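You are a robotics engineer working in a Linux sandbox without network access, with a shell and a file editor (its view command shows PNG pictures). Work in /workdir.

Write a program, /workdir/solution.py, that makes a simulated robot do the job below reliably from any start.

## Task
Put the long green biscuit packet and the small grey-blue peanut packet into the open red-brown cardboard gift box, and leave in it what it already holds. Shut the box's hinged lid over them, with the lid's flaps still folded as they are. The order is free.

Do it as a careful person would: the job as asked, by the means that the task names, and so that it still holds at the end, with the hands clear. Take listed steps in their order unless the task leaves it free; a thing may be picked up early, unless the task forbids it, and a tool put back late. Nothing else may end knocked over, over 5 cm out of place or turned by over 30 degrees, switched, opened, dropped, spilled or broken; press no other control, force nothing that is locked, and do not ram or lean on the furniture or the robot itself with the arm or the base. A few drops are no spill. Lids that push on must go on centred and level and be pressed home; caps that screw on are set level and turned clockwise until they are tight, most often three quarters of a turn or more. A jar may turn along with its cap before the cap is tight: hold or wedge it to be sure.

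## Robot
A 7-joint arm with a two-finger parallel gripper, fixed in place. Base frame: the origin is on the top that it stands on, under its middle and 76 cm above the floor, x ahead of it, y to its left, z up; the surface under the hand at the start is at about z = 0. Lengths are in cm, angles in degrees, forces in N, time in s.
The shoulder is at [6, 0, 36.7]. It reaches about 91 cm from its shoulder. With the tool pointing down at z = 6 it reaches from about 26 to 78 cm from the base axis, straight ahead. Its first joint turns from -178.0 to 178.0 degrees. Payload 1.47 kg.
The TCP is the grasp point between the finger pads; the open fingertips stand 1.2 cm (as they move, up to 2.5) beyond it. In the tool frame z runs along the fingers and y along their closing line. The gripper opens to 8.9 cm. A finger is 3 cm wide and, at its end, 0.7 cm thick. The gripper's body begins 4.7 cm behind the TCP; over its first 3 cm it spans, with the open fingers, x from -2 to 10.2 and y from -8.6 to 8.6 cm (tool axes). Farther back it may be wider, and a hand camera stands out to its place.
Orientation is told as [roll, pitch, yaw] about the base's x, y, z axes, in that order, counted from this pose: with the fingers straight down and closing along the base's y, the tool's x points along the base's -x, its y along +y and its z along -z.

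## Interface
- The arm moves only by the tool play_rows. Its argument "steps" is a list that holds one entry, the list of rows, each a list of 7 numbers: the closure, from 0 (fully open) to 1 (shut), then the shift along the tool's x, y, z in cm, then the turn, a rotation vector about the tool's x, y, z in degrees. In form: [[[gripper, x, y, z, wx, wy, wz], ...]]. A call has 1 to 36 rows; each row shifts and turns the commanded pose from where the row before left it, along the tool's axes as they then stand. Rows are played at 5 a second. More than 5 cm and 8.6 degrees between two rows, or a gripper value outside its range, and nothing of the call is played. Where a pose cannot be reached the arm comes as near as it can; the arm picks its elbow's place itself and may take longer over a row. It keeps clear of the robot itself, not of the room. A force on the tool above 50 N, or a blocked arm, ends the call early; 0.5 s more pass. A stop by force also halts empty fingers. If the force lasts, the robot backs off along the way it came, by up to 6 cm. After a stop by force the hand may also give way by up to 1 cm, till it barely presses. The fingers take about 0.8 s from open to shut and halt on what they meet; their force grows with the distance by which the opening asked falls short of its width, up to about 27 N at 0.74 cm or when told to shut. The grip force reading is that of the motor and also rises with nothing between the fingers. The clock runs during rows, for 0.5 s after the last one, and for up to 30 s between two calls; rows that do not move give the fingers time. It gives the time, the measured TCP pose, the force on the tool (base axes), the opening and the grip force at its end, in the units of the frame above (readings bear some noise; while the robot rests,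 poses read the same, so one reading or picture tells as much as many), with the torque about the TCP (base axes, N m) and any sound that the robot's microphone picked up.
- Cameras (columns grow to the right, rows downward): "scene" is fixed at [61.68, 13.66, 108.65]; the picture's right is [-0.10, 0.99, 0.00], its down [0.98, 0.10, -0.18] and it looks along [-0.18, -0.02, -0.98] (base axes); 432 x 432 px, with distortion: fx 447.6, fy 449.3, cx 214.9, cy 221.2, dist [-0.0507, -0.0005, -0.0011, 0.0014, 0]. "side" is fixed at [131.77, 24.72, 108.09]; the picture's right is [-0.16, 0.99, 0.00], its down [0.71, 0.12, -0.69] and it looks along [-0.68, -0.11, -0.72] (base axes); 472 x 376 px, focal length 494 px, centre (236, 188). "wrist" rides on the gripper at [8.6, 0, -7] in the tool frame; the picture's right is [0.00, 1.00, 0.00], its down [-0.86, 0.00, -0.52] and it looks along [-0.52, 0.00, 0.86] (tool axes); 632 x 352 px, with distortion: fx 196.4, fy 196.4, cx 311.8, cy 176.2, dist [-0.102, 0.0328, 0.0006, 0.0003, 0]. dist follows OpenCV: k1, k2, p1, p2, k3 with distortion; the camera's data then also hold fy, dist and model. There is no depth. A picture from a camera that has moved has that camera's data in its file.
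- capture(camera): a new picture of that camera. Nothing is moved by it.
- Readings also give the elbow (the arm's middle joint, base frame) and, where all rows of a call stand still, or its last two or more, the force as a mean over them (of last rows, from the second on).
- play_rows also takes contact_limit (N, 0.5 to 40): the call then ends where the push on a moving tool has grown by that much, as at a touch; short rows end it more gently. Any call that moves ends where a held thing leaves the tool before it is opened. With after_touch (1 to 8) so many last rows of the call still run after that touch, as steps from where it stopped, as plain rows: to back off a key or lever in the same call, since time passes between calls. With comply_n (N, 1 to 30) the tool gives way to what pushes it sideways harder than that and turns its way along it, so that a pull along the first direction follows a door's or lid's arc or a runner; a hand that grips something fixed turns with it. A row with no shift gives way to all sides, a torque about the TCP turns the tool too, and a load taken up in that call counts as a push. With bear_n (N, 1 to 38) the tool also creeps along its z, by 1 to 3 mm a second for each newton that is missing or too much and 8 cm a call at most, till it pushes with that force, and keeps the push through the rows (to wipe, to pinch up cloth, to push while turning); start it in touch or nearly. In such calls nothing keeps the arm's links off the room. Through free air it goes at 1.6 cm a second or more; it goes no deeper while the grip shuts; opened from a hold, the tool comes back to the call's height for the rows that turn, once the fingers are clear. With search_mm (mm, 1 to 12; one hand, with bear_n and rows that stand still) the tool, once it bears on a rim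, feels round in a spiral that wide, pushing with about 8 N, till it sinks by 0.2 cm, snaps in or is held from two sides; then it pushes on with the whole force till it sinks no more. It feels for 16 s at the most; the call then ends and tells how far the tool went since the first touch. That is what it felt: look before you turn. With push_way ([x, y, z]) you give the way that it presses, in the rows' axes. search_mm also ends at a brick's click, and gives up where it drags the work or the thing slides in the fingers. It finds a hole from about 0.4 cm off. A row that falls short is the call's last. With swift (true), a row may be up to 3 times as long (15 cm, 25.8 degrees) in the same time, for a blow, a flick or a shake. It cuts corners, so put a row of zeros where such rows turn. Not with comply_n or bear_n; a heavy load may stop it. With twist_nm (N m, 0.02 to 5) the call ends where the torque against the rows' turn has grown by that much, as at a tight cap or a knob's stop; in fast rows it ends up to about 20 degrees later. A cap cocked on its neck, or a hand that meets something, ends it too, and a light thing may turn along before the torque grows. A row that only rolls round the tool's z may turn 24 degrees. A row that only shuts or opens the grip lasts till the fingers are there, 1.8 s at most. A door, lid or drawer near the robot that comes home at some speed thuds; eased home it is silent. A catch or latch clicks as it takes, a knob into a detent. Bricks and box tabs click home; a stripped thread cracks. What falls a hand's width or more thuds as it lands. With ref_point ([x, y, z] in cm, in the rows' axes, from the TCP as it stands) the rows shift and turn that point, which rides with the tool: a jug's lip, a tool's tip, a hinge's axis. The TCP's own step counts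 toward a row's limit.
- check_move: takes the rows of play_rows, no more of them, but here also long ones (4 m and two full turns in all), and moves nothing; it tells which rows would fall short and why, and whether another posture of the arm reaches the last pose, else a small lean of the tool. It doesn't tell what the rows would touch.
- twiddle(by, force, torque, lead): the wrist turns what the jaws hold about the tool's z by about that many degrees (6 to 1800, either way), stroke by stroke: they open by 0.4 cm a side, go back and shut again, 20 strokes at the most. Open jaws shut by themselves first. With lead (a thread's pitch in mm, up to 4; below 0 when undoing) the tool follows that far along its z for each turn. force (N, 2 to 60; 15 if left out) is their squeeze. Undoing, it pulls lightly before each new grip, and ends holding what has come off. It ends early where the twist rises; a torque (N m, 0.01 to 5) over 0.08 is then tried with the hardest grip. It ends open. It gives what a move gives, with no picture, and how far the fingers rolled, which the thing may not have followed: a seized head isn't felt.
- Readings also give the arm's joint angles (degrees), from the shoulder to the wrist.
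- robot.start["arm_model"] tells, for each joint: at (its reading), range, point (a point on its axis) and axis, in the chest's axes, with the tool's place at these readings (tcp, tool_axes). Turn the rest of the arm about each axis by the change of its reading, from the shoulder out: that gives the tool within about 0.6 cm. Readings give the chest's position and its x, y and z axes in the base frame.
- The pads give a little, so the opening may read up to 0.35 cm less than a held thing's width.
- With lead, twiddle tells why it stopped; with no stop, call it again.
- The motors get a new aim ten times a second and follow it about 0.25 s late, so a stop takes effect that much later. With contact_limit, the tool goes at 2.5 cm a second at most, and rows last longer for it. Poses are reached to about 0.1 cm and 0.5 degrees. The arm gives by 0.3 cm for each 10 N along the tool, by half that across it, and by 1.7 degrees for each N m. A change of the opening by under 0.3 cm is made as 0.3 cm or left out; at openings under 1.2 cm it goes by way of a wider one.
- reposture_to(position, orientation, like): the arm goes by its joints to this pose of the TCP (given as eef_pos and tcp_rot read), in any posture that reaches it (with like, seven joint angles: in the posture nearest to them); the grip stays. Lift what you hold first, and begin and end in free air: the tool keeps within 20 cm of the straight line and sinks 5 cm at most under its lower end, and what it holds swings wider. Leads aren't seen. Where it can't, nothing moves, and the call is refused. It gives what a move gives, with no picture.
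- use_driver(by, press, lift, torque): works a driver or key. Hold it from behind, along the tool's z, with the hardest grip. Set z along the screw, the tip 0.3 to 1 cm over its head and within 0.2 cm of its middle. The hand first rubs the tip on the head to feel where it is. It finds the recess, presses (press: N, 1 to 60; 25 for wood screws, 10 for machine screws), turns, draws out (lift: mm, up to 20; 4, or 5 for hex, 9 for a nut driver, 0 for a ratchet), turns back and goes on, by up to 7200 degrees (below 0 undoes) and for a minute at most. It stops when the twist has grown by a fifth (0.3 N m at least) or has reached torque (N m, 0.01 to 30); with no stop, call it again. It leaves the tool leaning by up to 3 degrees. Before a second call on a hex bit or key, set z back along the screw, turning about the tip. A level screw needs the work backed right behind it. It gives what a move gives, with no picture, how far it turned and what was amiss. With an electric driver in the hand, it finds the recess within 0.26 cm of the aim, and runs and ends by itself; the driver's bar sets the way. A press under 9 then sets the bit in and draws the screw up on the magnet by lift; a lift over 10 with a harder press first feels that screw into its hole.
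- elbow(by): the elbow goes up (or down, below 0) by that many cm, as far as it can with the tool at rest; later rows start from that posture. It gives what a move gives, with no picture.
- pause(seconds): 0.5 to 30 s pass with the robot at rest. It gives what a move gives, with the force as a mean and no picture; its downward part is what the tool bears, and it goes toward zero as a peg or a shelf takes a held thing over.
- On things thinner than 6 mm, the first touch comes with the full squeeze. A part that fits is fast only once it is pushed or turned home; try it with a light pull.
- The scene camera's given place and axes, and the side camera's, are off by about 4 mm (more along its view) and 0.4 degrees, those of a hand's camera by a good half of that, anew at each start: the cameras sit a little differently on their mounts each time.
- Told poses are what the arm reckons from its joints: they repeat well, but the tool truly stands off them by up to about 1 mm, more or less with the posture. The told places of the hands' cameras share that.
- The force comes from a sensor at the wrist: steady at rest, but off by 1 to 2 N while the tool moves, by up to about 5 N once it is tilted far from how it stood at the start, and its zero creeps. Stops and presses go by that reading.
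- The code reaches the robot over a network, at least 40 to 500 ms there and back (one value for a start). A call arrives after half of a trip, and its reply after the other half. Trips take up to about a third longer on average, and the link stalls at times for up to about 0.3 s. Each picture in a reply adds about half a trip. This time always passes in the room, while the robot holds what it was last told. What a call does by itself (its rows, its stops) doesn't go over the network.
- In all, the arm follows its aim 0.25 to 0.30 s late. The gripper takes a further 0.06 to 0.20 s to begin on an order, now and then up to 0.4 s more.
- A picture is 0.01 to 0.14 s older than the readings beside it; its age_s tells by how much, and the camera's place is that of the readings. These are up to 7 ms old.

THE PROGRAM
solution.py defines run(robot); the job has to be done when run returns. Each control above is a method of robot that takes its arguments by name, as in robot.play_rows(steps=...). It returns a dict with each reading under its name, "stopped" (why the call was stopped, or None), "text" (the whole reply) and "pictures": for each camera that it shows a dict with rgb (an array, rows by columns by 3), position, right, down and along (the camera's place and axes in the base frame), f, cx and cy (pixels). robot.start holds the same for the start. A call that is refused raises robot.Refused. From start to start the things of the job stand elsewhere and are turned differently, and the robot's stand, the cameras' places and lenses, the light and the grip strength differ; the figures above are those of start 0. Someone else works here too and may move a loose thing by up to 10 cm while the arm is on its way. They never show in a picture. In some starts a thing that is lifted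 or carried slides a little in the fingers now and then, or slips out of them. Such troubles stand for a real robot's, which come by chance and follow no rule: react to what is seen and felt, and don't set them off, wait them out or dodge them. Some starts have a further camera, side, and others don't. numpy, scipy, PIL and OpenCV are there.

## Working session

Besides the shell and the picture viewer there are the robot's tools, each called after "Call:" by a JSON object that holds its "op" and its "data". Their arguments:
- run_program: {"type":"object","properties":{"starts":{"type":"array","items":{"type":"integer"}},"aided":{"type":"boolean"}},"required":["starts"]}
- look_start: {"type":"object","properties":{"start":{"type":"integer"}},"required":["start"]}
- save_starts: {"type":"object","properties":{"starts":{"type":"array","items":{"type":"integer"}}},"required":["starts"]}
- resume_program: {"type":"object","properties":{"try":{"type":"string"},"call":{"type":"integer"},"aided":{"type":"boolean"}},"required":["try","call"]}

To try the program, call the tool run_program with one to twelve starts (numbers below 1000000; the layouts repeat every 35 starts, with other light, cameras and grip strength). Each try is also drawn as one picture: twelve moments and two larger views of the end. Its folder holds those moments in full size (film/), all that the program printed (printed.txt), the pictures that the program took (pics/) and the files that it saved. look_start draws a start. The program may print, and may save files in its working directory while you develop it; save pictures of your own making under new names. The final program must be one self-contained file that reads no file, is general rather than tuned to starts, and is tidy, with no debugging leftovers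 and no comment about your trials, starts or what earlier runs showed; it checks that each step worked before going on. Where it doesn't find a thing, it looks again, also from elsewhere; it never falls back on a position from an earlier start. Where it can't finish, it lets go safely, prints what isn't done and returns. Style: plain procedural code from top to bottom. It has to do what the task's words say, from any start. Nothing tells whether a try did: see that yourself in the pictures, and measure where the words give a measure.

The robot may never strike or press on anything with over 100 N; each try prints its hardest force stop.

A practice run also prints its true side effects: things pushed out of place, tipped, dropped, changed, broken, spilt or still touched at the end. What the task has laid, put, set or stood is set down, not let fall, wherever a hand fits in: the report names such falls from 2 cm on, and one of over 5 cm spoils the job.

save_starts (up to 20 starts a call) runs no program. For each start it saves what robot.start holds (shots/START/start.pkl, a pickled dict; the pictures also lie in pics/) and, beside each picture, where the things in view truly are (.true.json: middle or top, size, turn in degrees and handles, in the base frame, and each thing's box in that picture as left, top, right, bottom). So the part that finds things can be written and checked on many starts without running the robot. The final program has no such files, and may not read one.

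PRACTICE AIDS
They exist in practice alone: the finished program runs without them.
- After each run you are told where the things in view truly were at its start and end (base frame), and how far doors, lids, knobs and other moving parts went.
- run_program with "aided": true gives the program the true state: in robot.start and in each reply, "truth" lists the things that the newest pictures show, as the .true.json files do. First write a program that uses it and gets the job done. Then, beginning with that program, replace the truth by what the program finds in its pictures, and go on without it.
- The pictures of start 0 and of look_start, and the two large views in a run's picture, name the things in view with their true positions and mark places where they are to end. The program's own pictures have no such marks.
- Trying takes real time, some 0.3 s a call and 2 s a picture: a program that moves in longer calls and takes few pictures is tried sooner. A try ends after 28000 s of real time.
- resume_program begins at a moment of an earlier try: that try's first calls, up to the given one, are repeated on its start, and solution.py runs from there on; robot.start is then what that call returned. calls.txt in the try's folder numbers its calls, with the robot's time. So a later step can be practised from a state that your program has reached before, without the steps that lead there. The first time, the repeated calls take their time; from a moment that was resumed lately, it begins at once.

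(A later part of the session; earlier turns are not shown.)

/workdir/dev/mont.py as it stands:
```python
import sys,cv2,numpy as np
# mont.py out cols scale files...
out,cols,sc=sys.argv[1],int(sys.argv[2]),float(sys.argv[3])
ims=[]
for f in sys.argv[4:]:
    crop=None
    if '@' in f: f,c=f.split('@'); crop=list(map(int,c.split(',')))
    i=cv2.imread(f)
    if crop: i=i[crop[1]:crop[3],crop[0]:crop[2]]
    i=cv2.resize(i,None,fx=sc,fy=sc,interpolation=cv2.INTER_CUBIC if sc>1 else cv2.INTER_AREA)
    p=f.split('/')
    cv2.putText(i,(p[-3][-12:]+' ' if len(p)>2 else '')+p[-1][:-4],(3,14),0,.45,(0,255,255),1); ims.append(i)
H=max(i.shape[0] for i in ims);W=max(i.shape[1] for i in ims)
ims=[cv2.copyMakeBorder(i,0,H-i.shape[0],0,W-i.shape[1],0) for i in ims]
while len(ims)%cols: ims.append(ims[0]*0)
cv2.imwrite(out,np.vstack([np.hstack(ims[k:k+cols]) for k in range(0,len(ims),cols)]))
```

```bash
cd /workdir; cat > dev/lg.sh <<'E'
#!/bin/sh
# brief log of a try
grep -v "^  pic [a-z]*$" /workdir/runs/$1/log.txt | awk '/ at \[/ && !/FAILED/ {t=$1; next} /^  pic/ {next} {print t, $0}' | sed 's/  */ /g; s/ packet//; s/\[ /[/g; s/ \]/]/g' | cut -c1-${2:-150}
E
chmod +x dev/lg.sh; dev/lg.sh 009_start0 | head -70
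```

```text
 find_boxes (100.00) -> (([37.5 20.7 36. 100.] 0.64) ([37.5 20.7 36. 100.] 0.64) ([14.5 80.9 -12. 100.] 0.24) ([16.9 82.5 262. 100.] 0.22)) [5.6]
17.2 mount_error ([37.5 20.7 36. 100.]) -> [0.36 0.4 0.01 -0.11 -0.05 0.33] [0.3]
17.2 fit_box 4 ([37.05 21.22 35.6 100.] 0.93) before 217/360 after 335
17.2 fit_lid ([37.05 21.22 35.6 100.] <33>) -> [37.05 21.22 35.6 100.] [0.9]
17.2 inspect_box ([37.5 20.7 36. 100.]) -> ({} {} {} {}) [4.2]
17.2 find_packets (biscuit) -> (([39.4 1.8 280. 1.3] 0.80) ([56.8 22.8 80. 1.3] 0.38) ([67. 23.4 260. 1.3] 0.30) ([75.4 -3. 80. 1.3] 0.30)) [4.6]
29.5 fit_packet (biscuit [39.4 1.8 280. 1.3] 14.00) -> ([39.55 3. 276. 1.3] 0.86) [0.5]
29.5 right_colour (biscuit [39.55 3. 276. 1.3]) -> True [0.0]
29.5 plan_transfer (biscuit [39.55 3. 276. 1.3]) -> ([0.42 -15.99 2. 0.53 2.41 0.04 2.82 -91.85 -16.36 6.78] 0.92) [2.9]
35.2 fit_box 1 ([37.13 21.15 35.25 100.] 0.93) before 157/170 after 158
35.2 box_moved () -> False [0.2]
37.5 fit_packet (biscuit [39.55 3. 276. 1.3] 3.00) -> ([39.35 2.95 276. 1.3] 0.77) [0.4]
45.3 held [0.01 0. 0.09] swing 0.0 q 0.97
48.0 plan_place (biscuit <15>) -> ([2.76 -0.06 2.75 -90.73 -16.04 4.65] 0.61) [0.7]
48.0 in_reach () -> True [0.0]
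51.4 held [-0.06 0.09 0.18] swing 0.2 q 0.83
51.4 box_moved () -> False [0.0]
62.8 lay_in_box (biscuit) -> True [1.1]
64.6 fit_packet (biscuit [37.05 21.22 35.6 100.] 6.00 -0.10) -> ([39.45 22.82 212. 1.3] 0.63) [1.1]
64.6_in_box (biscuit packet) -> [2.88 -0.1 176.4 1.3] [1.4]
64.6 find_packets (peanut) -> (([76.6 -2.4 260. 1.3] 0.85) ([56.8 22.8 260. 1.3] 0.51) ([38.2 2.4 100. 1.3] 0.47) ([0.4 64.8 80. 1.3] 0.45)) [3.9]
75.8 fit_packet (peanut [76.6 -2.4 260. 1.3] 14.00) -> ([76.2 -1.6 258. 1.3] 0.88) [0.4]
75.8 right_colour (peanut [76.2 -1.6 258. 1.3]) -> True [0.0]
75.8 plan_transfer (peanut [76.2 -1.6 258. 1.3]) -> ([176.14 -15.22 -0.08 0.6 1.67 0.02 3.36 -91.15 -20.24 1.62] 0.44) [3.8]
84.5 box_moved () -> False [0.0]
86.7 fit_packet (peanut [76.2 -1.6 258. 1.3] 3.00) -> ([76.65 -1.5 260. 1.3] 0.84) [0.4]
94.4 held [0.2 0.01 0.02] swing -0.1 q 0.87
96.9 plan_place (peanut <15>) -> ([1.78 0.02 3.17 -91.16 -17.17 3.65] 0.16) [0.6]
96.9 in_reach () -> True [0.0]
104.9 held [0.55 0.06 0.03] swing -0.5 q 0.39
106.7 held [-0.1 0.05 0.06] swing -0.0 q 0.94
108.5 fit_box 1 ([38.4 19.35 31.1 100.] 0.33) before 32/44 after 39
108.5 box_moved () -> True [0.1]
108.5 find_boxes (100.00) -> (([37.5 20.7 36. 100.] 0.59) ([37.5 20.7 36. 100.] 0.59) ([37.5 20.7 36. 100.] 0.59) ([16.3 82.9 272. 100.] 0.37)) [4.3]
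119.6 fit_box 2 ([37.05 21.23 35.25 100.] 0.44) before 29/61 after 53
119.6 inspect_box ([37.5 20.7 36. 100.]) -> None [0.8]
122.4 find_boxes (100.00) -> (([37.5 20.7 36. 100.] 0.69) ([37.5 20.7 36. 100.] 0.69) ([37.5 20.7 36. 100.] 0.69) ([37.3 20.7 36. 100.] 0.68)) [3.7]
133.6 fit_box 2 ([37.05 21.22 35.25 100.] 0.44) before 30/62 after 53
133.6 inspect_box ([37.5 20.7 36. 100.]) -> None [0.7]
136.5 find_boxes (100.00) -> (([37.5 20.7 36. 100.] 0.60) ([37.5 20.7 36. 100.] 0.60) ([17.5 82.9 258. 100.] 0.19) ([17.7 82.5 260. 100.] 0.19)) [3.6]
147.8 fit_box 2 ([37.05 21.23 35.25 100.] 0.44) before 28/61 after 53
147.8 inspect_box ([37.5 20.7 36. 100.]) -> None [0.7]
151.1 find_boxes (100.00) -> (([37.5 20.7 36. 100.] 0.63) ([37.5 20.7 36. 100.] 0.63) ([37.3 20.7 36. 100.] 0.62) ([37.3 20.7 36. 100.] 0.62)) [5.4]
164.5 fit_box 2 ([37.05 21.23 35.25 100.] 0.44) before 29/61 after 53
164.5 inspect_box ([37.5 20.7 36. 100.]) -> None [1.3]
164.5 lay_in_box (peanut) -> False [23.5]
164.5 in_reach () -> True [0.0]
180.1 find_packets (peanut) -> (([75.4 -2.4 260. 1.3] 0.82) ([56.2 24. 200. 1.3] 0.39) ([82. 12.6 140. 1.3] 0.39) ([50.2 12. 220. 1.3] 0.38)) [1.7]
188.3 fit_packet (peanut [75.4 -2.4 260. 1.3] 14.00) -> ([75.95 -1.6 256. 1.3] 0.83) [0.6]
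188.3 right_colour (peanut [75.95 -1.6 256. 1.3]) -> True [0.0]
188.3 plan_transfer (peanut [75.95 -1.6 256. 1.3]) -> ([176.77 -14. -0.12 0.4 1.83 0.21 3.21 -91.74 -17.39 4.59] 0.36) [3.0]
196.7 box_moved () -> False [0.0]
199.0 fit_packet (peanut [75.95 -1.6 256. 1.3] 3.00) -> ([76.3 -1.5 258. 1.3] 0.82) [0.4]
207.1 held [0. 0.06 0.17] swing -0.1 q 0.86
209.5 plan_place (peanut <15>) -> ([1.84 0.22 3.18 -92.12 -17.04 3.78] 0.16) [0.6]
209.5 in_reach () -> True [0.0]
217.5 held [0.29 0.08 -0.1] swing -0.4 q 0.41
219.2 held [0. -0.01 0.06] swing -0.0 q 0.94
220.9 fit_box 1 ([38.4 19.42 31.1 100.] 0.36) before 35/48 after 43
220.9 box_moved () -> True [0.1]
220.9 find_boxes (100.00) -> (([37.5 20.7 36. 100.] 0.59) ([37.5 20.7 36. 100.] 0.59) ([37.5 20.7 36. 100.] 0.59) ([16.1 82.9 264. 100.] 0.34)) [3.8]
231.2 fit_box 2 ([37.05 21.22 35.25 100.] 0.47) before 31/64 after 56
231.2 inspect_box ([37.5 20.7 36. 100.]) -> None [0.7]
233.9 find_boxes (100.00) -> (([37.5 20.7 36. 100.] 0.69) ([37.5 20.7 36. 100.] 0.69) ([37.5 20.7 36. 100.] 0.69) ([37.3 20.7 36. 100.] 0.69)) [4.8]
246.3 fit_box 2 ([37.05 21.22 35.25 100.] 0.47) before 32/65 after 57
246.3 inspect_box ([37.5 20.7 36. 100.]) -> None [0.8]
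249.2 find_boxes (100.00) -> (([37.5 20.7 36. 100.] 0.61) ([17.9 83.3 276. 100.] 0.27) ([21.3 82.1 16. 100.] 0.24) ([17.5 82.9 258. 100.] 0.18)) [5.9]
262.8 fit_box 2 ([37.05 21.23 34.9 100.] 0.47) before 31/65 after 56
262.8 inspect_box ([37.5 20.7 36. 100.]) -> None [0.9]
266.3 find_boxes (100.00) -> (([37.5 20.7 36. 100.] 0.63) ([37.5 20.7 36. 100.] 0.63) ([37.3 20.7 36. 100.] 0.63) ([37.3 20.7 36. 100.] 0.63)) [3.5]
```

```bash
cd /workdir && dev/lg.sh 009_start3 190 | grep -v "right_colour\|in_reach\|box_moved () -> False\|find_packets\|inspect_box\|fit_lid" | head -60
```

```text
 find_boxes (100.00) -> (([37.9 -71.7 328. 100.] 0.78) ([37.9 -71.7 328. 100.] 0.78) ([37.9 -71.7 -32. 100.] 0.78) ([38.1 -71.7 330. 100.] 0.77)) [3.5]
17.0 mount_error ([37.9 -71.7 328. 100.]) -> [0.22 -0.03 0.91 0.43 0.02 0.02] [0.2]
17.0 fit_box 4 ([38.2 -71.25 328. 100.] 0.91) before 238/343 after 311
30.1 fit_packet (biscuit [44.2 -51.6 40. 1.3] 14.00) -> ([44.85 -50.4 42. 1.3] 0.83) [0.5]
30.1 plan_transfer (biscuit [44.85 -50.4 42. 1.3]) -> ([176.9 24.66 3.11 0.41 2.02 -1.98 3.92 0. 26.72 4.47] 3.16) [4.4]
37.1 fit_box 1 ([37.98 -71.55 326.5 100.] 0.92) before 122/150 after 137
39.5 fit_packet (biscuit [44.85 -50.4 42. 1.3] 3.00) -> ([44.8 -50.45 42. 1.3] 0.80) [0.3]
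47.7 held [-0.05 0.02 0.17] swing 1.1 q 0.95
50.4 plan_place (biscuit <15>) -> ([2. -1.91 3.91 0. 27.99 2.21] 2.49) [1.1]
54.4 held [0.55 -0.19 0.18] swing 0.2 q 0.15
54.4 56.0 at [38.09, -73.31, 28.01] [-1.3, 27.9, 147.9] gap 3.6 F [0.3, 0.3, -0.4] J [-72, 72, 7, 20, 12, 68, -42] FAILED [38.18 -73.4 28.] None
54.4 held [-0.08 0.47 0.09] swing -0.6 q 0.87
57.7 fit_box 1 ([37.9 -71.32 328. 100.] 0.42) before 49/56 after 51
69.3 lay_in_box (biscuit) -> True [1.9]
71.1 fit_packet (biscuit [38.2 -71.25 328. 100.] 6.00 -0.10) -> ([33.85 -76.05 14. 4.3] 0.10) [1.2]
71.1_in_box (biscuit packet) -> None [1.7]
79.3 fit_packet (biscuit [37.6 -42. 40. 1.3] 14.00) -> ([38. -41.45 36. 1.3] 0.73) [0.4]
79.3 plan_transfer (biscuit [38. -41.45 36. 1.3]) -> ([183.19 18.4 2.88 0.01 2.06 -1.99 3.26 0. 28.37 3.89] 2.99) [4.8]
86.4 fit_box 1 ([37.97 -71.4 327.25 100.] 0.58) before 66/77 after 70
88.8 fit_packet (biscuit [38. -41.45 36. 1.3] 3.00) -> ([38.1 -41.5 36. 1.3] 0.75) [0.4]
96.8 held [0. -0.02 0.18] swing 0.7 q 0.92
99.5 plan_place (biscuit <15>) -> ([2.33 -1.87 3.97 0. 28.4 3.18] 2.70) [1.6]
105.6 held [-0.04 -0.04 0.21] swing 1.6 q 0.79
105.6 fit_box 1 ([37.9 -71.19 327.65 100.] 0.42) before 48/55 after 51
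117.6 lay_in_box (biscuit) -> True [2.2]
119.5 fit_packet (biscuit [38.2 -71.25 328. 100.] 6.00 -0.10) -> ([39.3 -74.3 62. 1.3] 0.65) [0.9]
119.5_in_box (biscuit packet) -> [2.55 -2. -266. 1.3] [1.6]
130.6 fit_packet (peanut [19.6 -12.6 140. 1.3] 14.00) -> ([20.4 -11.8 148. 1.3] 0.86) [0.5]
130.6 plan_transfer (peanut [20.4 -11.8 148. 1.3]) -> ([175.78 -26.26 -6.53 0.5 1.29 0.39 4.05 -133.61 -22.56 -16.04] 2.66) [4.6]
138.6 fit_box 1 ([37.9 -72. 325. 100.] 0.94) before 276/309 after 290
141.1 fit_packet (peanut [20.4 -11.8 148. 1.3] 3.00) -> ([20.35 -12.1 148. 1.3] 0.83) [0.3]
153.3 held [-0.2 -0.05 0.25] swing 0.7 q 0.24
155.1 held [-0.33 0.7 0.32] swing 0.3 q 0.57
171.1 fit_packet (peanut [20.8 -10.2 160. 1.3] 14.00) -> ([21.6 -9.65 158. 1.3] 0.85) [0.3]
171.1 plan_transfer (peanut [21.6 -9.65 158. 1.3]) -> ([-5.62 24.43 9.73 0.57 1.5 0.2 3.82 39. 31.55 14.04] 3.48) [5.0]
183.3 fit_packet (peanut [21.6 -9.65 158. 1.3] 3.00) -> ([21.4 -9.45 158. 1.3] 0.84) [0.3]
195.4 held [0.38 -0.17 1.6] swing 3.5 q 0.69
198.0 plan_place (peanut <15>) -> ([2.7 -1.18 4.42 -0.4 36.26 -4.15] 2.67) [1.1]
205.2 held [0.75 0.37 -0.09] swing -0.3 q 0.16
209.2 held [0.51 0.8 -0.8] swing 0.6 q 0.40
211.1 lay_in_box (peanut) -> False [1.5]
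214.2 fit_packet (peanut [38.2 -71.25 328. 100.] 6.00 -0.10) -> ([39.4 -75.9 320. 4.3] 0.29) [0.9]
214.2_in_box (peanut packet) -> None [1.6]
222.3 fit_packet (peanut [21.4 -9. 160. 1.3] 14.00) -> ([21.15 -9.25 154. 1.3] 0.84) [0.4]
222.3 plan_transfer (peanut [21.15 -9.25 154. 1.3]) -> ([-1.63 23.83 9.46 0.32 1.47 0.45 4.2 41.4 30.47 14.3] 3.45) [6.4]
236.5 fit_packet (peanut [21.15 -9.25 154. 1.3] 3.00) -> ([20.95 -9.2 156. 1.3] 0.82) [0.4]
244.4 held [0.06 -0.23 1.6] swing 3.5 q 0.68
247.2 plan_place (peanut <15>) -> ([2.71 -1.39 4.32 -6.51 32.57 -6.62] 2.31) [1.5]
254.8 held [1.3 0.61 0.44] swing 1.4 q 0.17
254.8 257.2 at [37.73, -73.23, 27.94] [-10.9, 32.5, 141.6] gap 4.08 F [0.3, 0.4, -0.2] J [-71, 74, -19, 17, 48, 72, -47] FAILED [37.78 -73.3 28.] None
254.8 held [0.01 0.67 -0.12] swing -0.0 q 0.90
258.9 lay_in_box (peanut) -> False [2.1]
261.3 fit_packet (peanut [38.2 -71.25 328. 100.] 6.00 -0.10) -> ([39.4 -76.05 322. 4.3] 0.30) [1.1]
261.3_in_box (peanut packet) -> None [1.7]
270.6 fit_packet (peanut [20.8 -8.4 160. 1.3] 14.00) -> ([20.55 -9.05 152. 1.3] 0.85) [0.4]
270.6 plan_transfer (peanut [20.55 -9.05 152. 1.3]) -> ([-5.86 22.19 12.87 0.88 1.79 0.33 3.64 44.14 32.36 17.62] 4.06) [7.0]
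285.5 fit_packet (peanut [20.55 -9.05 152. 1.3] 3.00) -> ([20.35 -8.85 154. 1.3] 0.84) [0.3]
297.7 held [0.92 -0.05 1.6] swing 3.7 q 0.58
299.5 held [0.04 0.74 -0.26] swing 1.2 q 0.77
302.4 305.3 at [21.29, -8.76, 3.39] [12.8, 22.2, 56.1] gap 4.12 F [0.3, -0.4, 1.5] J [-7, 16, -12, 166, -41, 22, 148] FAILED [21.21 -8.74 3.37] stopped in row 10: the force on the tool chang
```

View /workdir/runs/009_start3/film.png

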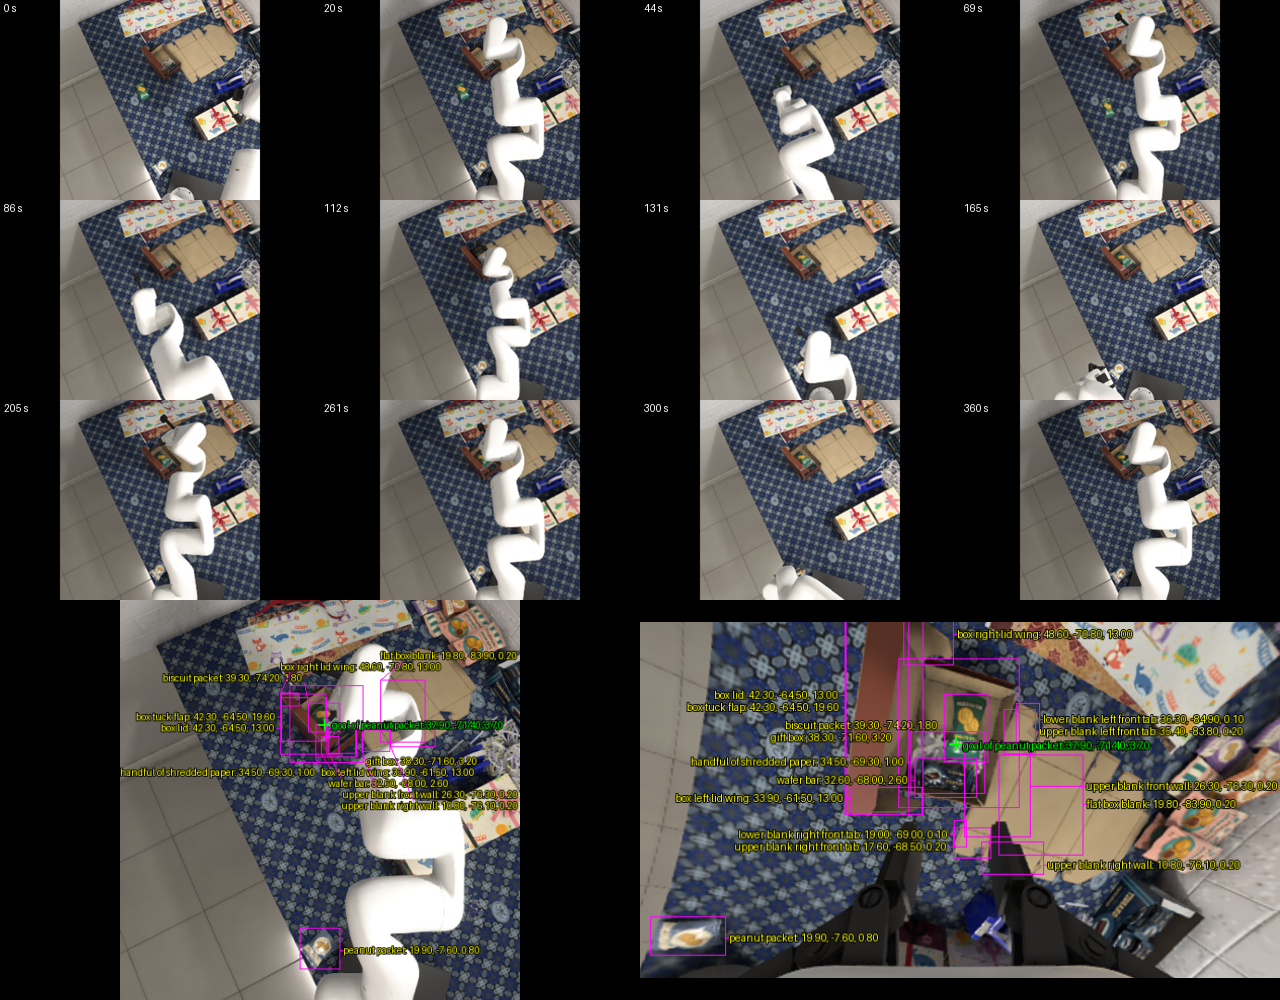

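```bash
cd /workdir && cat > dev/pics.py <<'E'
import sys,glob,re
# pics.py run t0 t1 : wrist pictures taken between these times
run=sys.argv[1]; T={int(l.split()[0]):float(l.split()[1]) for l in open(f'/workdir/runs/{run}/calls.txt') if l.split()[0].isdigit()}
r=list(map(float,sys.argv[2:]))
for f in sorted(glob.glob(f'/workdir/runs/{run}/pics/*_wrist.png')):
    n=int(f.split('/')[-1][:3]); t=T.get(n-1,0)
    if any(a<=t<=b for a,b in zip(r[::2],r[1::2])): print(f+'@170,20,460,320',end=' ')
E
awk '/ at \[/{t=$1} t>43&&t<55 || t>146&&t<160 || t>190&&t<199' runs/009_start3/log.txt | sed 's/gift [^p]*//; s/None tNone None//g' | cut -c1-150; python3 dev/mont.py pics/a.png 5 1 $(python3 dev/pics.py 009_start3 39 56.5 141 156 183 196 )
```

```text
    44.1 at [44.38, -49.85, 3.09] [3.0, 24.7, 128.6] gap 7.28 F [-0.2, 0.0, -0.2] J [-48, 50, -5, 108, -5, -3, 7] 
    45.8 at [44.39, -49.81, 3.2] [3.0, 24.7, 128.9] gap 3.6 F [0.1, 0.2, 0.1] J [-48, 50, -5, 108, -5, -3, 6] 
  pic wrist bisc [44.8, -50.6, 0.8]  pean [20.4, -11.8, 1.0] 151.0 t0 [0.0, 2.0]
    47.7 at [44.05, -49.3, 7.08] [3.0, 24.7, 128.9] gap 3.6 F [0.2, -0.4, -0.7] J [-48, 44, -5, 112, -5, 0, 6] 
  pic wrist bisc [44.5, -50.1, 4.5]  pean [20.4, -11.8, 1.0] 151.0 t0 [0.0, 2.0]
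held [-0.05  0.02  0.17] swing 1.1 q 0.95
    50.4 at [42.18, -46.21, 28.11] [3.0, 24.7, 128.9] gap 3.6 F [0.0, -0.4, -0.5] J [-46, 11, -5, 121, -5, 24, 4] 
plan_place (biscuit packet <15>) -> ([ 2.   -1.91  3.91  0.   27.99  2.21] 2.49) [1.1]
in_reach () -> True [0.0]
    54.4 at [38.1, -73.48, 28.11] [2.3, 27.8, 147.9] gap 3.6 F [-0.1, -0.1, -0.1] J [-72, 62, 6, 40, 11, 56, -42] 
  pic wrist bisc [38.0, -41.4, 0.9]  pean [20.4, -11.8, 1.0] 151.0 t0 [0.0, 2.0]
held [ 0.55 -0.19  0.18] swing 0.2 q 0.15
    151.3 at [21.0, -11.39, 3.18] [-6.6, -26.3, -126.3] gap 4.16 F [-0.2, -0.6, 0.8] J [-15, 18, -10, 164, -64, 24, -12] 
  pic wrist bisc [39.3, -74.2, 1.8]  pean [20.1, -11.7, 0.9] 
    153.3 at [21.75, -10.81, 7.12] [-6.5, -26.3, -126.3] gap 4.12 F [-0.3, -0.6, 0.2] J [-15, 4, -5, 168, -48, 31, -25] 
  pic wrist bisc [39.3, -74.2, 1.8]  pean [21.4, -9.5, 0.8] 
held [-0.2  -0.05  0.25] swing 0.7 q 0.24
    155.1 at [21.72, -10.79, 7.16] [-15.4, -26.2, -126.3] gap 4.12 F [-0.2, -0.7, 0.3] J [-17, 8, -3, 164, -33, 37, -38] 
  pic wrist
held [-0.33  0.7   0.32] swing 0.3 q 0.57
    157.2 at [21.75, -10.81, 7.1] [-6.4, -26.2, -126.2] gap 4.12 F [-0.3, -0.8, 0.4] J [-15, 4, -5, 168, -49, 31, -25] 
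    158.3 at [21.76, -10.82, 7.1] [-6.5, -26.2, -126.2] gap 4.12 F [-0.2, -0.6, 0.2] J [-15, 4, -5, 168, -49, 31, -25] 
    193.6 at [22.15, -9.17, 3.34] [9.9, 24.4, 62.5] gap 4.16 F [0.0, -0.8, 0.5] J [-10, 17, -8, 165, -58, 24, 159] 
  pic wrist bisc [39.3, -74.2, 1.8]  pean [21.1, -9.4, 0.9] 
    195.4 at [22.87, -8.5, 7.34] [9.8, 24.4, 62.5] gap 4.12 F [-0.4, -0.3, -0.2] J [-11, 4, -2, 168, -42, 32, 147] 
  pic wrist bisc [39.3, -74.2, 1.8]  pean [21.1, -9.1, 0.8] 
held [ 0.38 -0.17  1.6 ] swing 3.5 q 0.69
    198.0 at [26.87, -5.14, 28.08] [9.8, 24.4, 62.5] gap 4.12 F [-0.2, -0.7, -0.1] J [0, -32, 3, 153, -14, 80, 127] 
plan_place (peanut packet <15>) -> ([ 2.7  -1.18  4.42 -0.4  36.26 -4.15] 2.67) [1.1]
in_reach () -> True [0.0]
```

View /workdir/pics/a.png

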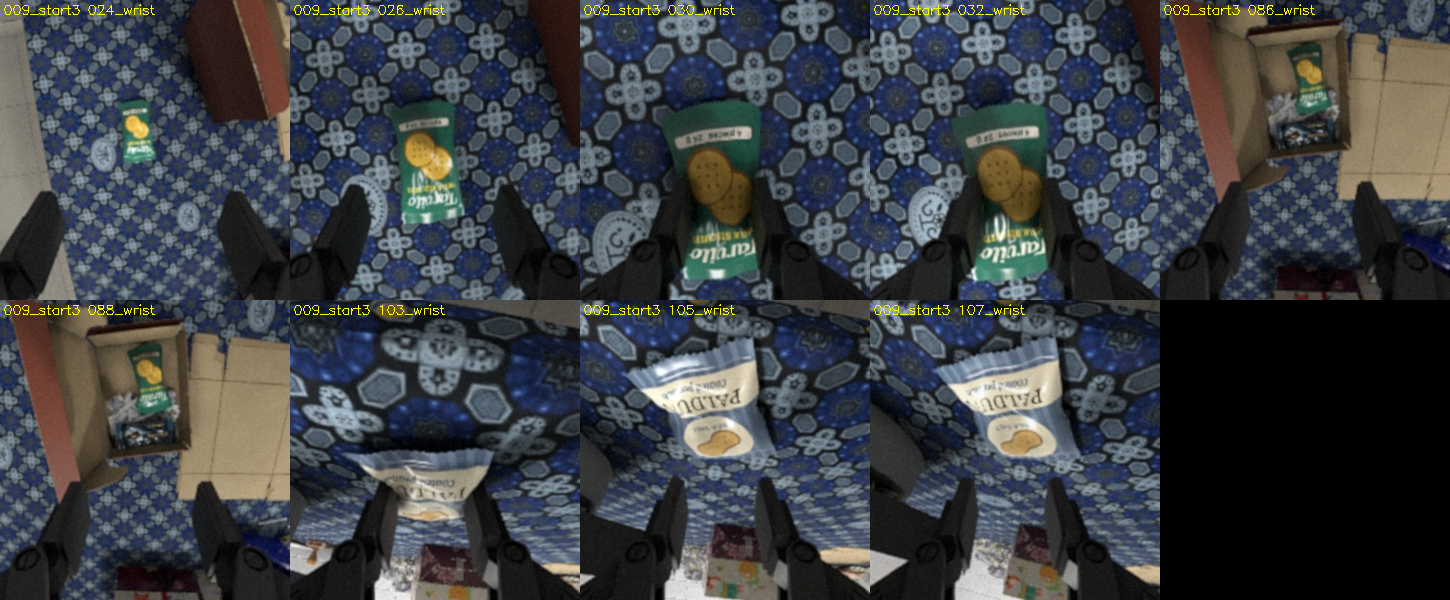

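```bash
cd /workdir; wc dev/p*.py; cat dev/p1_model.py
```

```text
  260  1749 12505 dev/p1_model.py
  288  1893 15322 dev/p2_vision.py
  202  1425 11148 dev/p3_plan.py
  374  1780 15682 dev/p4_job.py
    7    37   451 dev/pics.py
 1131  6884 55108 total
"""Packs a biscuit packet and a peanut packet into a gift box and shuts its lid.

Lengths are in cm and angles in degrees. A pose of the tool is (position, rotation matrix).
The box's frame has x along its length, y toward the hinge and z up; a box is (x, y, yaw, lid),
where lid is the angle by which the lid stands open.
"""
import itertools

import cv2
import numpy as np
from scipy import ndimage, optimize
from scipy.spatial.transform import Rotation

UP = np.array([0.0, 0.0, 1.0])
TOOL_DOWN = np.diag([-1.0, 1.0, -1.0])
CAMERA = np.array([8.6, 0.0, -7.0])
FULL_GAP, APPROACH, RELEASE = 8.88, 1.7, 0.6
CRUISE, STEREO_BASE, LID_CLEAR, STRAIN_LIMIT = 28.0, 5.0, 1.5, 25.0
JOINT_LOW = np.array([-165.0, -110.0, -165.0, 34.0, -165.0, -88.0, -168.0])
JOINT_HIGH = np.array([165.0, 112.0, 165.0, 171.0, 165.0, 170.0, 168.0])

BOX_X, BOX_Y, BOX_TOP = 9.0, 6.85, 6.3
LID_LENGTH, LID_OPEN = 13.5, 100.0
PAPER_EDGE, PAPER_TOP, WAFER_EDGE, WAFER_TOP = 0.6, 1.7, -3.9, 3.2
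PACKET_FACE = 1.3
PACKET_GRID = np.array([(x, y, 0.0) for x in (-0.5, 0.0, 0.5) for y in (-0.5, -0.25, 0.0, 0.25, 0.5)])
MIDDLE, CORNERS = 7, [0, 4, 10, 14]
CLOTH = (4.3, -0.14, 0.2)

# size: width and length; hold: the opening that carries it without crushing it;
# redness: the most red over green (as a logarithm) that its ground shows; print: (shape, x, y, half width, half height, colour) in the packet's frame.
PACKETS = {
    "biscuit packet": dict(size=(5.6, 11.2), hold=3.6, redness=-0.2, ground=(56, 128, 96), print=[
        ("bar", 0.0, 3.3, 2.1, 0.6, (165, 200, 180)), ("bar", 0.0, 1.9, 2.1, 0.25, (150, 175, 90)),
        ("disc", -0.75, -0.2, 1.4, 1.45, (240, 195, 85)), ("disc", 0.6, -1.65, 1.4, 1.45, (240, 195, 85)),
        ("bar", 0.0, -3.7, 2.1, 0.3, (170, 175, 155))]),
    "peanut packet": dict(size=(6.6, 9.2), hold=4.1, redness=0.07, ground=(112, 128, 152), print=[
        ("disc", 0.0, 1.05, 2.35, 2.45, (240, 228, 200)), ("bar", 0.0, -2.55, 3.1, 0.95, (210, 192, 160)),
        ("disc", -0.65, 0.7, 0.95, 0.9, (220, 172, 100)), ("disc", 0.65, 1.55, 0.95, 0.9, (220, 172, 100))]),
}


# ---------------------------------------------------------------- geometry

def turn(axes, angles):
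    return Rotation.from_euler(axes, angles, degrees=True).as_matrix()


def unit(v):
    return v / np.linalg.norm(v, axis=-1, keepdims=True)


def wrap(angle, period=360.0):
    return (angle + period / 2) % period - period / 2


def combos(*values):
    return np.array(list(itertools.product(*values)), float)


def tool_rotation(heading, pitch=0.0, roll=0.0):
    """The tool with its camera toward heading; pitch raises the camera's side, roll one finger."""
    angles = np.stack(np.broadcast_arrays(heading + 180.0, pitch, roll), -1)
    return turn("ZYX", angles) @ TOOL_DOWN


def from_frame(frame, points):
    """Base coordinates of points given in an upright frame (x, y, yaw, ...)."""
    return np.asarray(points, float) @ turn("z", frame[2]).T + [frame[0], frame[1], 0.0]


def to_frame(frame, points):
    return (np.asarray(points, float) - [frame[0], frame[1], 0.0]) @ turn("z", frame[2])


def block_points(low, high, step):
    return combos(*[np.linspace(a, b, int((b - a) / step) + 2) for a, b in zip(low, high)])


def search(cost, ranges, count=300):
    """The values within the ranges that cost least, and their cost, by a narrowing random search."""
    random, (low, high) = np.random.default_rng(0), np.array(ranges, float).T
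    values = random.uniform(low, high, (2 * count, len(low)))
    for spread in 0.2 * 0.72 ** np.arange(13):
        costs = cost(values)
        best = values[np.argsort(costs)[:count // 15]]
        parents, a, b = best[random.integers(len(best), size=(3, count))]
        noise = spread * (high - low) * random.normal(size=parents.shape) * (random.random(parents.shape) < 0.4)
        values = np.clip(np.vstack([best, parents + 0.5 * (a - b) + noise]), low, high)
    return best[0], costs.min()


def distance_field(points, low, high, step):
    low = np.array(low, float)
    free = np.ones(((high - low) / step).astype(int) + 1, bool)
    cells = np.rint((points - low) / step).astype(int)
    free[tuple(cells[((cells >= 0) & (cells < free.shape)).all(1)].T)] = False
    return (ndimage.distance_transform_edt(free) * step).astype(np.float32), low, step


def distance_at(field, points):
    grid, low, step = field
    cells = np.clip(((points - low) / step + 0.5).astype(np.int32), 0, np.array(grid.shape, np.int32) - 1)
    return grid[cells[..., 0], cells[..., 1], cells[..., 2]]


# ---------------------------------------------------------------- the arm and the hand

def arm_chain(start):
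    model, chest = start["arm_model"], np.array(start["chest position"], float)
    return dict(at=np.array(model["at"]), point=np.array(model["point"]) + chest,
                axis=unit(np.array(model["axis"], float)), tcp=np.array(model["tcp"]) + chest,
                tool=Rotation.from_matrix(np.array(model["tool_axes"]).T).as_matrix())


def forward(arm, joints):
    """Tool positions and rotations, joint points and joint axes for rows of joint angles."""
    rot, shift = np.tile(np.eye(3), (len(joints), 1, 1)), np.zeros((len(joints), 3))
    points, axes = [], []
    for point, axis, angle in zip(arm["point"], arm["axis"], np.radians(joints - arm["at"]).T):
        points.append(rot @ point + shift)
        axes.append(rot @ axis)
        cross, angle = np.cross(np.eye(3), axis), angle[:, None, None]
        rot = rot @ (np.eye(3) + np.sin(angle) * cross + (1 - np.cos(angle)) * (cross @ cross))
        shift = points[-1] - rot @ point
    return rot @ arm["tcp"] + shift, rot @ arm["tool"], np.stack(points, 1), np.stack(axes, 1)


def inverse(arm, positions, rotations, joints=None):
    """Elbow-up joint angles for many poses, and by how much each misses its pose."""
    if joints is None:
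        wrist = positions - 24.7 * rotations[:, :, 2] - arm["point"][0]
        bearing = np.degrees(np.arctan2(wrist[:, 1], wrist[:, 0]))
        camera = np.degrees(np.arctan2(-rotations[:, 0, 1], rotations[:, 1, 1])) + 180.0
        reach = np.clip((np.hypot(wrist[:, 0], wrist[:, 1]) - 25.0) / 45.0, 0, 1)
        zero = np.zeros(len(wrist))
        joints = np.stack([bearing, 60 * reach - 5, zero, 160 - 100 * reach, zero, 25 + 35 * reach,
                           wrap(bearing - camera)], 1)
    joints = np.clip(joints, JOINT_LOW, JOINT_HIGH)
    miss, busy = np.full(len(joints), 9.0), np.arange(len(joints))
    for _ in range(30):
        tcp, rot, points, axes = forward(arm, joints[busy])
        twist = Rotation.from_matrix(rotations[busy] @ rot.transpose(0, 2, 1)).as_rotvec()
        error = np.hstack([positions[busy] - tcp, 25.0 * twist])
        miss[busy] = np.linalg.norm(error, axis=1)
        jacobian = np.concatenate([np.cross(axes, tcp[:, None] - points), 25.0 * axes], 2)
        room = np.minimum(joints[busy] - JOINT_LOW, JOINT_HIGH - joints[busy])
        ease = np.clip(room / 15.0, 0.03, 1.0)[:, :, None] * jacobian
        pull = np.linalg.solve(jacobian.transpose(0, 2, 1) @ ease + 2.0 * np.eye(6), error[:, :, None])
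        step = np.degrees(ease @ pull)[:, :, 0]
        step /= np.maximum(1.0, np.abs(step).max(1, keepdims=True) / 20.0)
        joints[busy] = np.clip(joints[busy] + step, JOINT_LOW, JOINT_HIGH)
        busy = busy[miss[busy] > 0.05]
        if not len(busy):
            break
    return joints, miss


def link_balls(arm, joints):
    """Centres and radii of balls that cover the upper arm, the forearm and the wrist."""
    points = forward(arm, joints)[2]
    spans = [(1, 2, 0.5, 8.0), (2, 3, 0.5, 9.0), (3, 4, 0.3, 8.0), (3, 4, 0.55, 7.0), (3, 4, 0.8, 6.0),
             (3, 4, 1.0, 6.0), (5, 6, 0.5, 5.5)]
    centres = [points[:, a] + share * (points[:, b] - points[:, a]) for a, b, share, _ in spans]
    return np.stack(centres, 1), np.array([span[3] for span in spans])


def finger_swing(gap):
    return np.arcsin((gap / 2 - 0.9) / 5.5)


def fingertip(gap):
    """How far the fingertips stand beyond the TCP at an opening."""
    return 5.5 * np.cos(finger_swing(gap)) - 2.98


def hand_balls(gap):
    """Centres (tool frame) and radii of balls that cover the hand at an opening."""
    swing, tip, side = finger_swing(gap), fingertip(gap), gap / 2
    pivot = np.array([side + 2.6, tip - 6.1])
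    knuckle = np.array([3.5, -9.1]) + 5.35 * np.array([np.sin(swing + 0.41), np.cos(swing + 0.41)])
    half = [(x, side + radius, tip - back, radius) for x in (-1.1, 0.0, 1.1)
            for back, radius in ((0.38, 0.38), (1.2, 0.45), (2.1, 0.55), (3.0, 0.55), (3.8, 0.6))]
    half += [(x, pivot[0] - d, pivot[1] + d, 0.68) for x in (-0.8, 0.8) for d in (0.0, 0.75, 1.5)]
    half += [(0.0, *(pivot + share * (knuckle - pivot)), 0.6) for share in (0.5, 1.0)]
    half += [(0.0, *(knuckle + share * ([3.5, -9.1] - knuckle)), 0.7) for share in (0.25, 0.5)]
    half += [(x, y, -5.7, 1.1) for x in (-1.2, 1.2) for y in (1.2, 3.8)]
    half += [(0.0, 2.6, -7.3, 2.6), (0.0, 2.1, -10.2, 3.0), (0.0, 1.2, -13.0, 3.5), (0.0, 1.3, -16.3, 4.1)]
    balls = half + [(x, -y, z, radius) for x, y, z, radius in half]
    balls += [(9.1, 0, -7.5, 1.9), (7.0, 0, -9.2, 0.9), (5.2, 0, -10.4, 0.9), (-4.0, 0, -8.8, 2.0),
              (-4.0, 0, -10.3, 2.0), (0, 0, -20.5, 4.5), (0, 0, -25.0, 5.0)]
    balls = np.array(balls)
    return balls[:, :3], balls[:, 3]


def placed(points, positions, rotations):
    """Points of the tool frame at many poses: an array of poses by points by 3."""
    return points @ rotations.transpose(0, 2, 1) + positions[:, None]


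def stand_distance(points):
    """Distance to the robot's raised base plate and to its column."""
    plate = np.maximum(np.abs(points - [0.6, 4.3, 5.0]) - [13.8, 17.4, 5.0], 0)
    column = np.hypot(np.hypot(points[..., 0] - 6.0, points[..., 1]), np.maximum(points[..., 2] - 38.0, 0)) - 7.5
    return np.minimum(np.linalg.norm(plate, axis=-1), column)


# ---------------------------------------------------------------- the box

def lid_axes(lid):
    """The direction from the hinge to the lid's free edge and the lid's outward normal."""
    angle = np.radians(lid)
    return np.array([0.0, -np.cos(angle), np.sin(angle)]), np.array([0.0, np.sin(angle), np.cos(angle)])


def box_panels(lid):
    """The card's panels in the box's frame, as four corners each, counterclockwise from outside."""
    x, y, top = BOX_X, BOX_Y, BOX_TOP
    along, out = lid_axes(lid)

    def on_lid(corners):
        return [[a, y, top] + b * along - depth * out for a, b, depth in corners]

    wing = [(12.0, 0.0), (9.0, 4.3), (4.5, 4.6), (0.8, 0.0)]
    end = LID_LENGTH
    return np.array([
        [(-x, -y, 0), (x, -y, 0), (x, -y, top), (-x, -y, top)],
        [(x, y, 0), (-x, y, 0), (-x, y, top), (x, y, top)],
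        [(-x, y, 0), (-x, -y, 0), (-x, -y, top), (-x, y, top)],
        [(x, -y, 0), (x, y, 0), (x - 0.1, y, top), (x - 0.1, -y, top)],
        [(x + 0.1, -y, 0), (x + 0.1, y, 0), (x + 0.75, y, top), (x + 0.75, -y, top)],
        on_lid([(-8.8, end, 0), (8.8, end, 0), (8.8, 0, 0), (-8.8, 0, 0)]),
        on_lid([(-8.4, end - 0.5, 2.4), (8.4, end - 0.5, 2.4), (8.8, end, 0), (-8.8, end, 0)]),
        on_lid([(8.7, b, depth) for b, depth in wing]),
        on_lid([(-8.7, b, depth) for b, depth in wing[::-1]])], float)


def panel_points(panels, step):
    """Points spread over panels, with their outward normals scaled to the area each stands for."""
    points, areas = [], []
    for a, b, c, d in panels:
        counts = [int(np.ceil(max(np.linalg.norm(e), np.linalg.norm(f)) / step))
                  for e, f in ((b - a, c - d), (d - a, c - b))]
        u, v = combos(*[(np.arange(n) + 0.5) / n for n in counts]).T[:, :, None]
        points.append((1 - v) * (a + u * (b - a)) + v * (d + u * (c - d)))
        areas.append(np.cross((1 - v) * (b - a) + v * (c - d), (1 - u) * (d - a) + u * (c - b)) / len(u))
    return np.vstack(points), np.vstack(areas)


def hidden_by(panels, points, eye):
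    """Which points have a panel between them and the eye."""
    hidden, sight = np.zeros(len(points), bool), eye - points
    for panel in panels:
        normal = np.cross(panel[2] - panel[0], panel[3] - panel[1])
        share = (panel[0] - points) @ normal / (sight @ normal + 1e-9)
        meet = points + share[:, None] * sight
        inward = np.cross(normal, np.roll(panel, -1, 0) - panel)
        hidden |= (share > 1e-3) & (share < 1) & (meet @ inward.T > (panel * inward).sum(1)).all(1)
    return hidden
```

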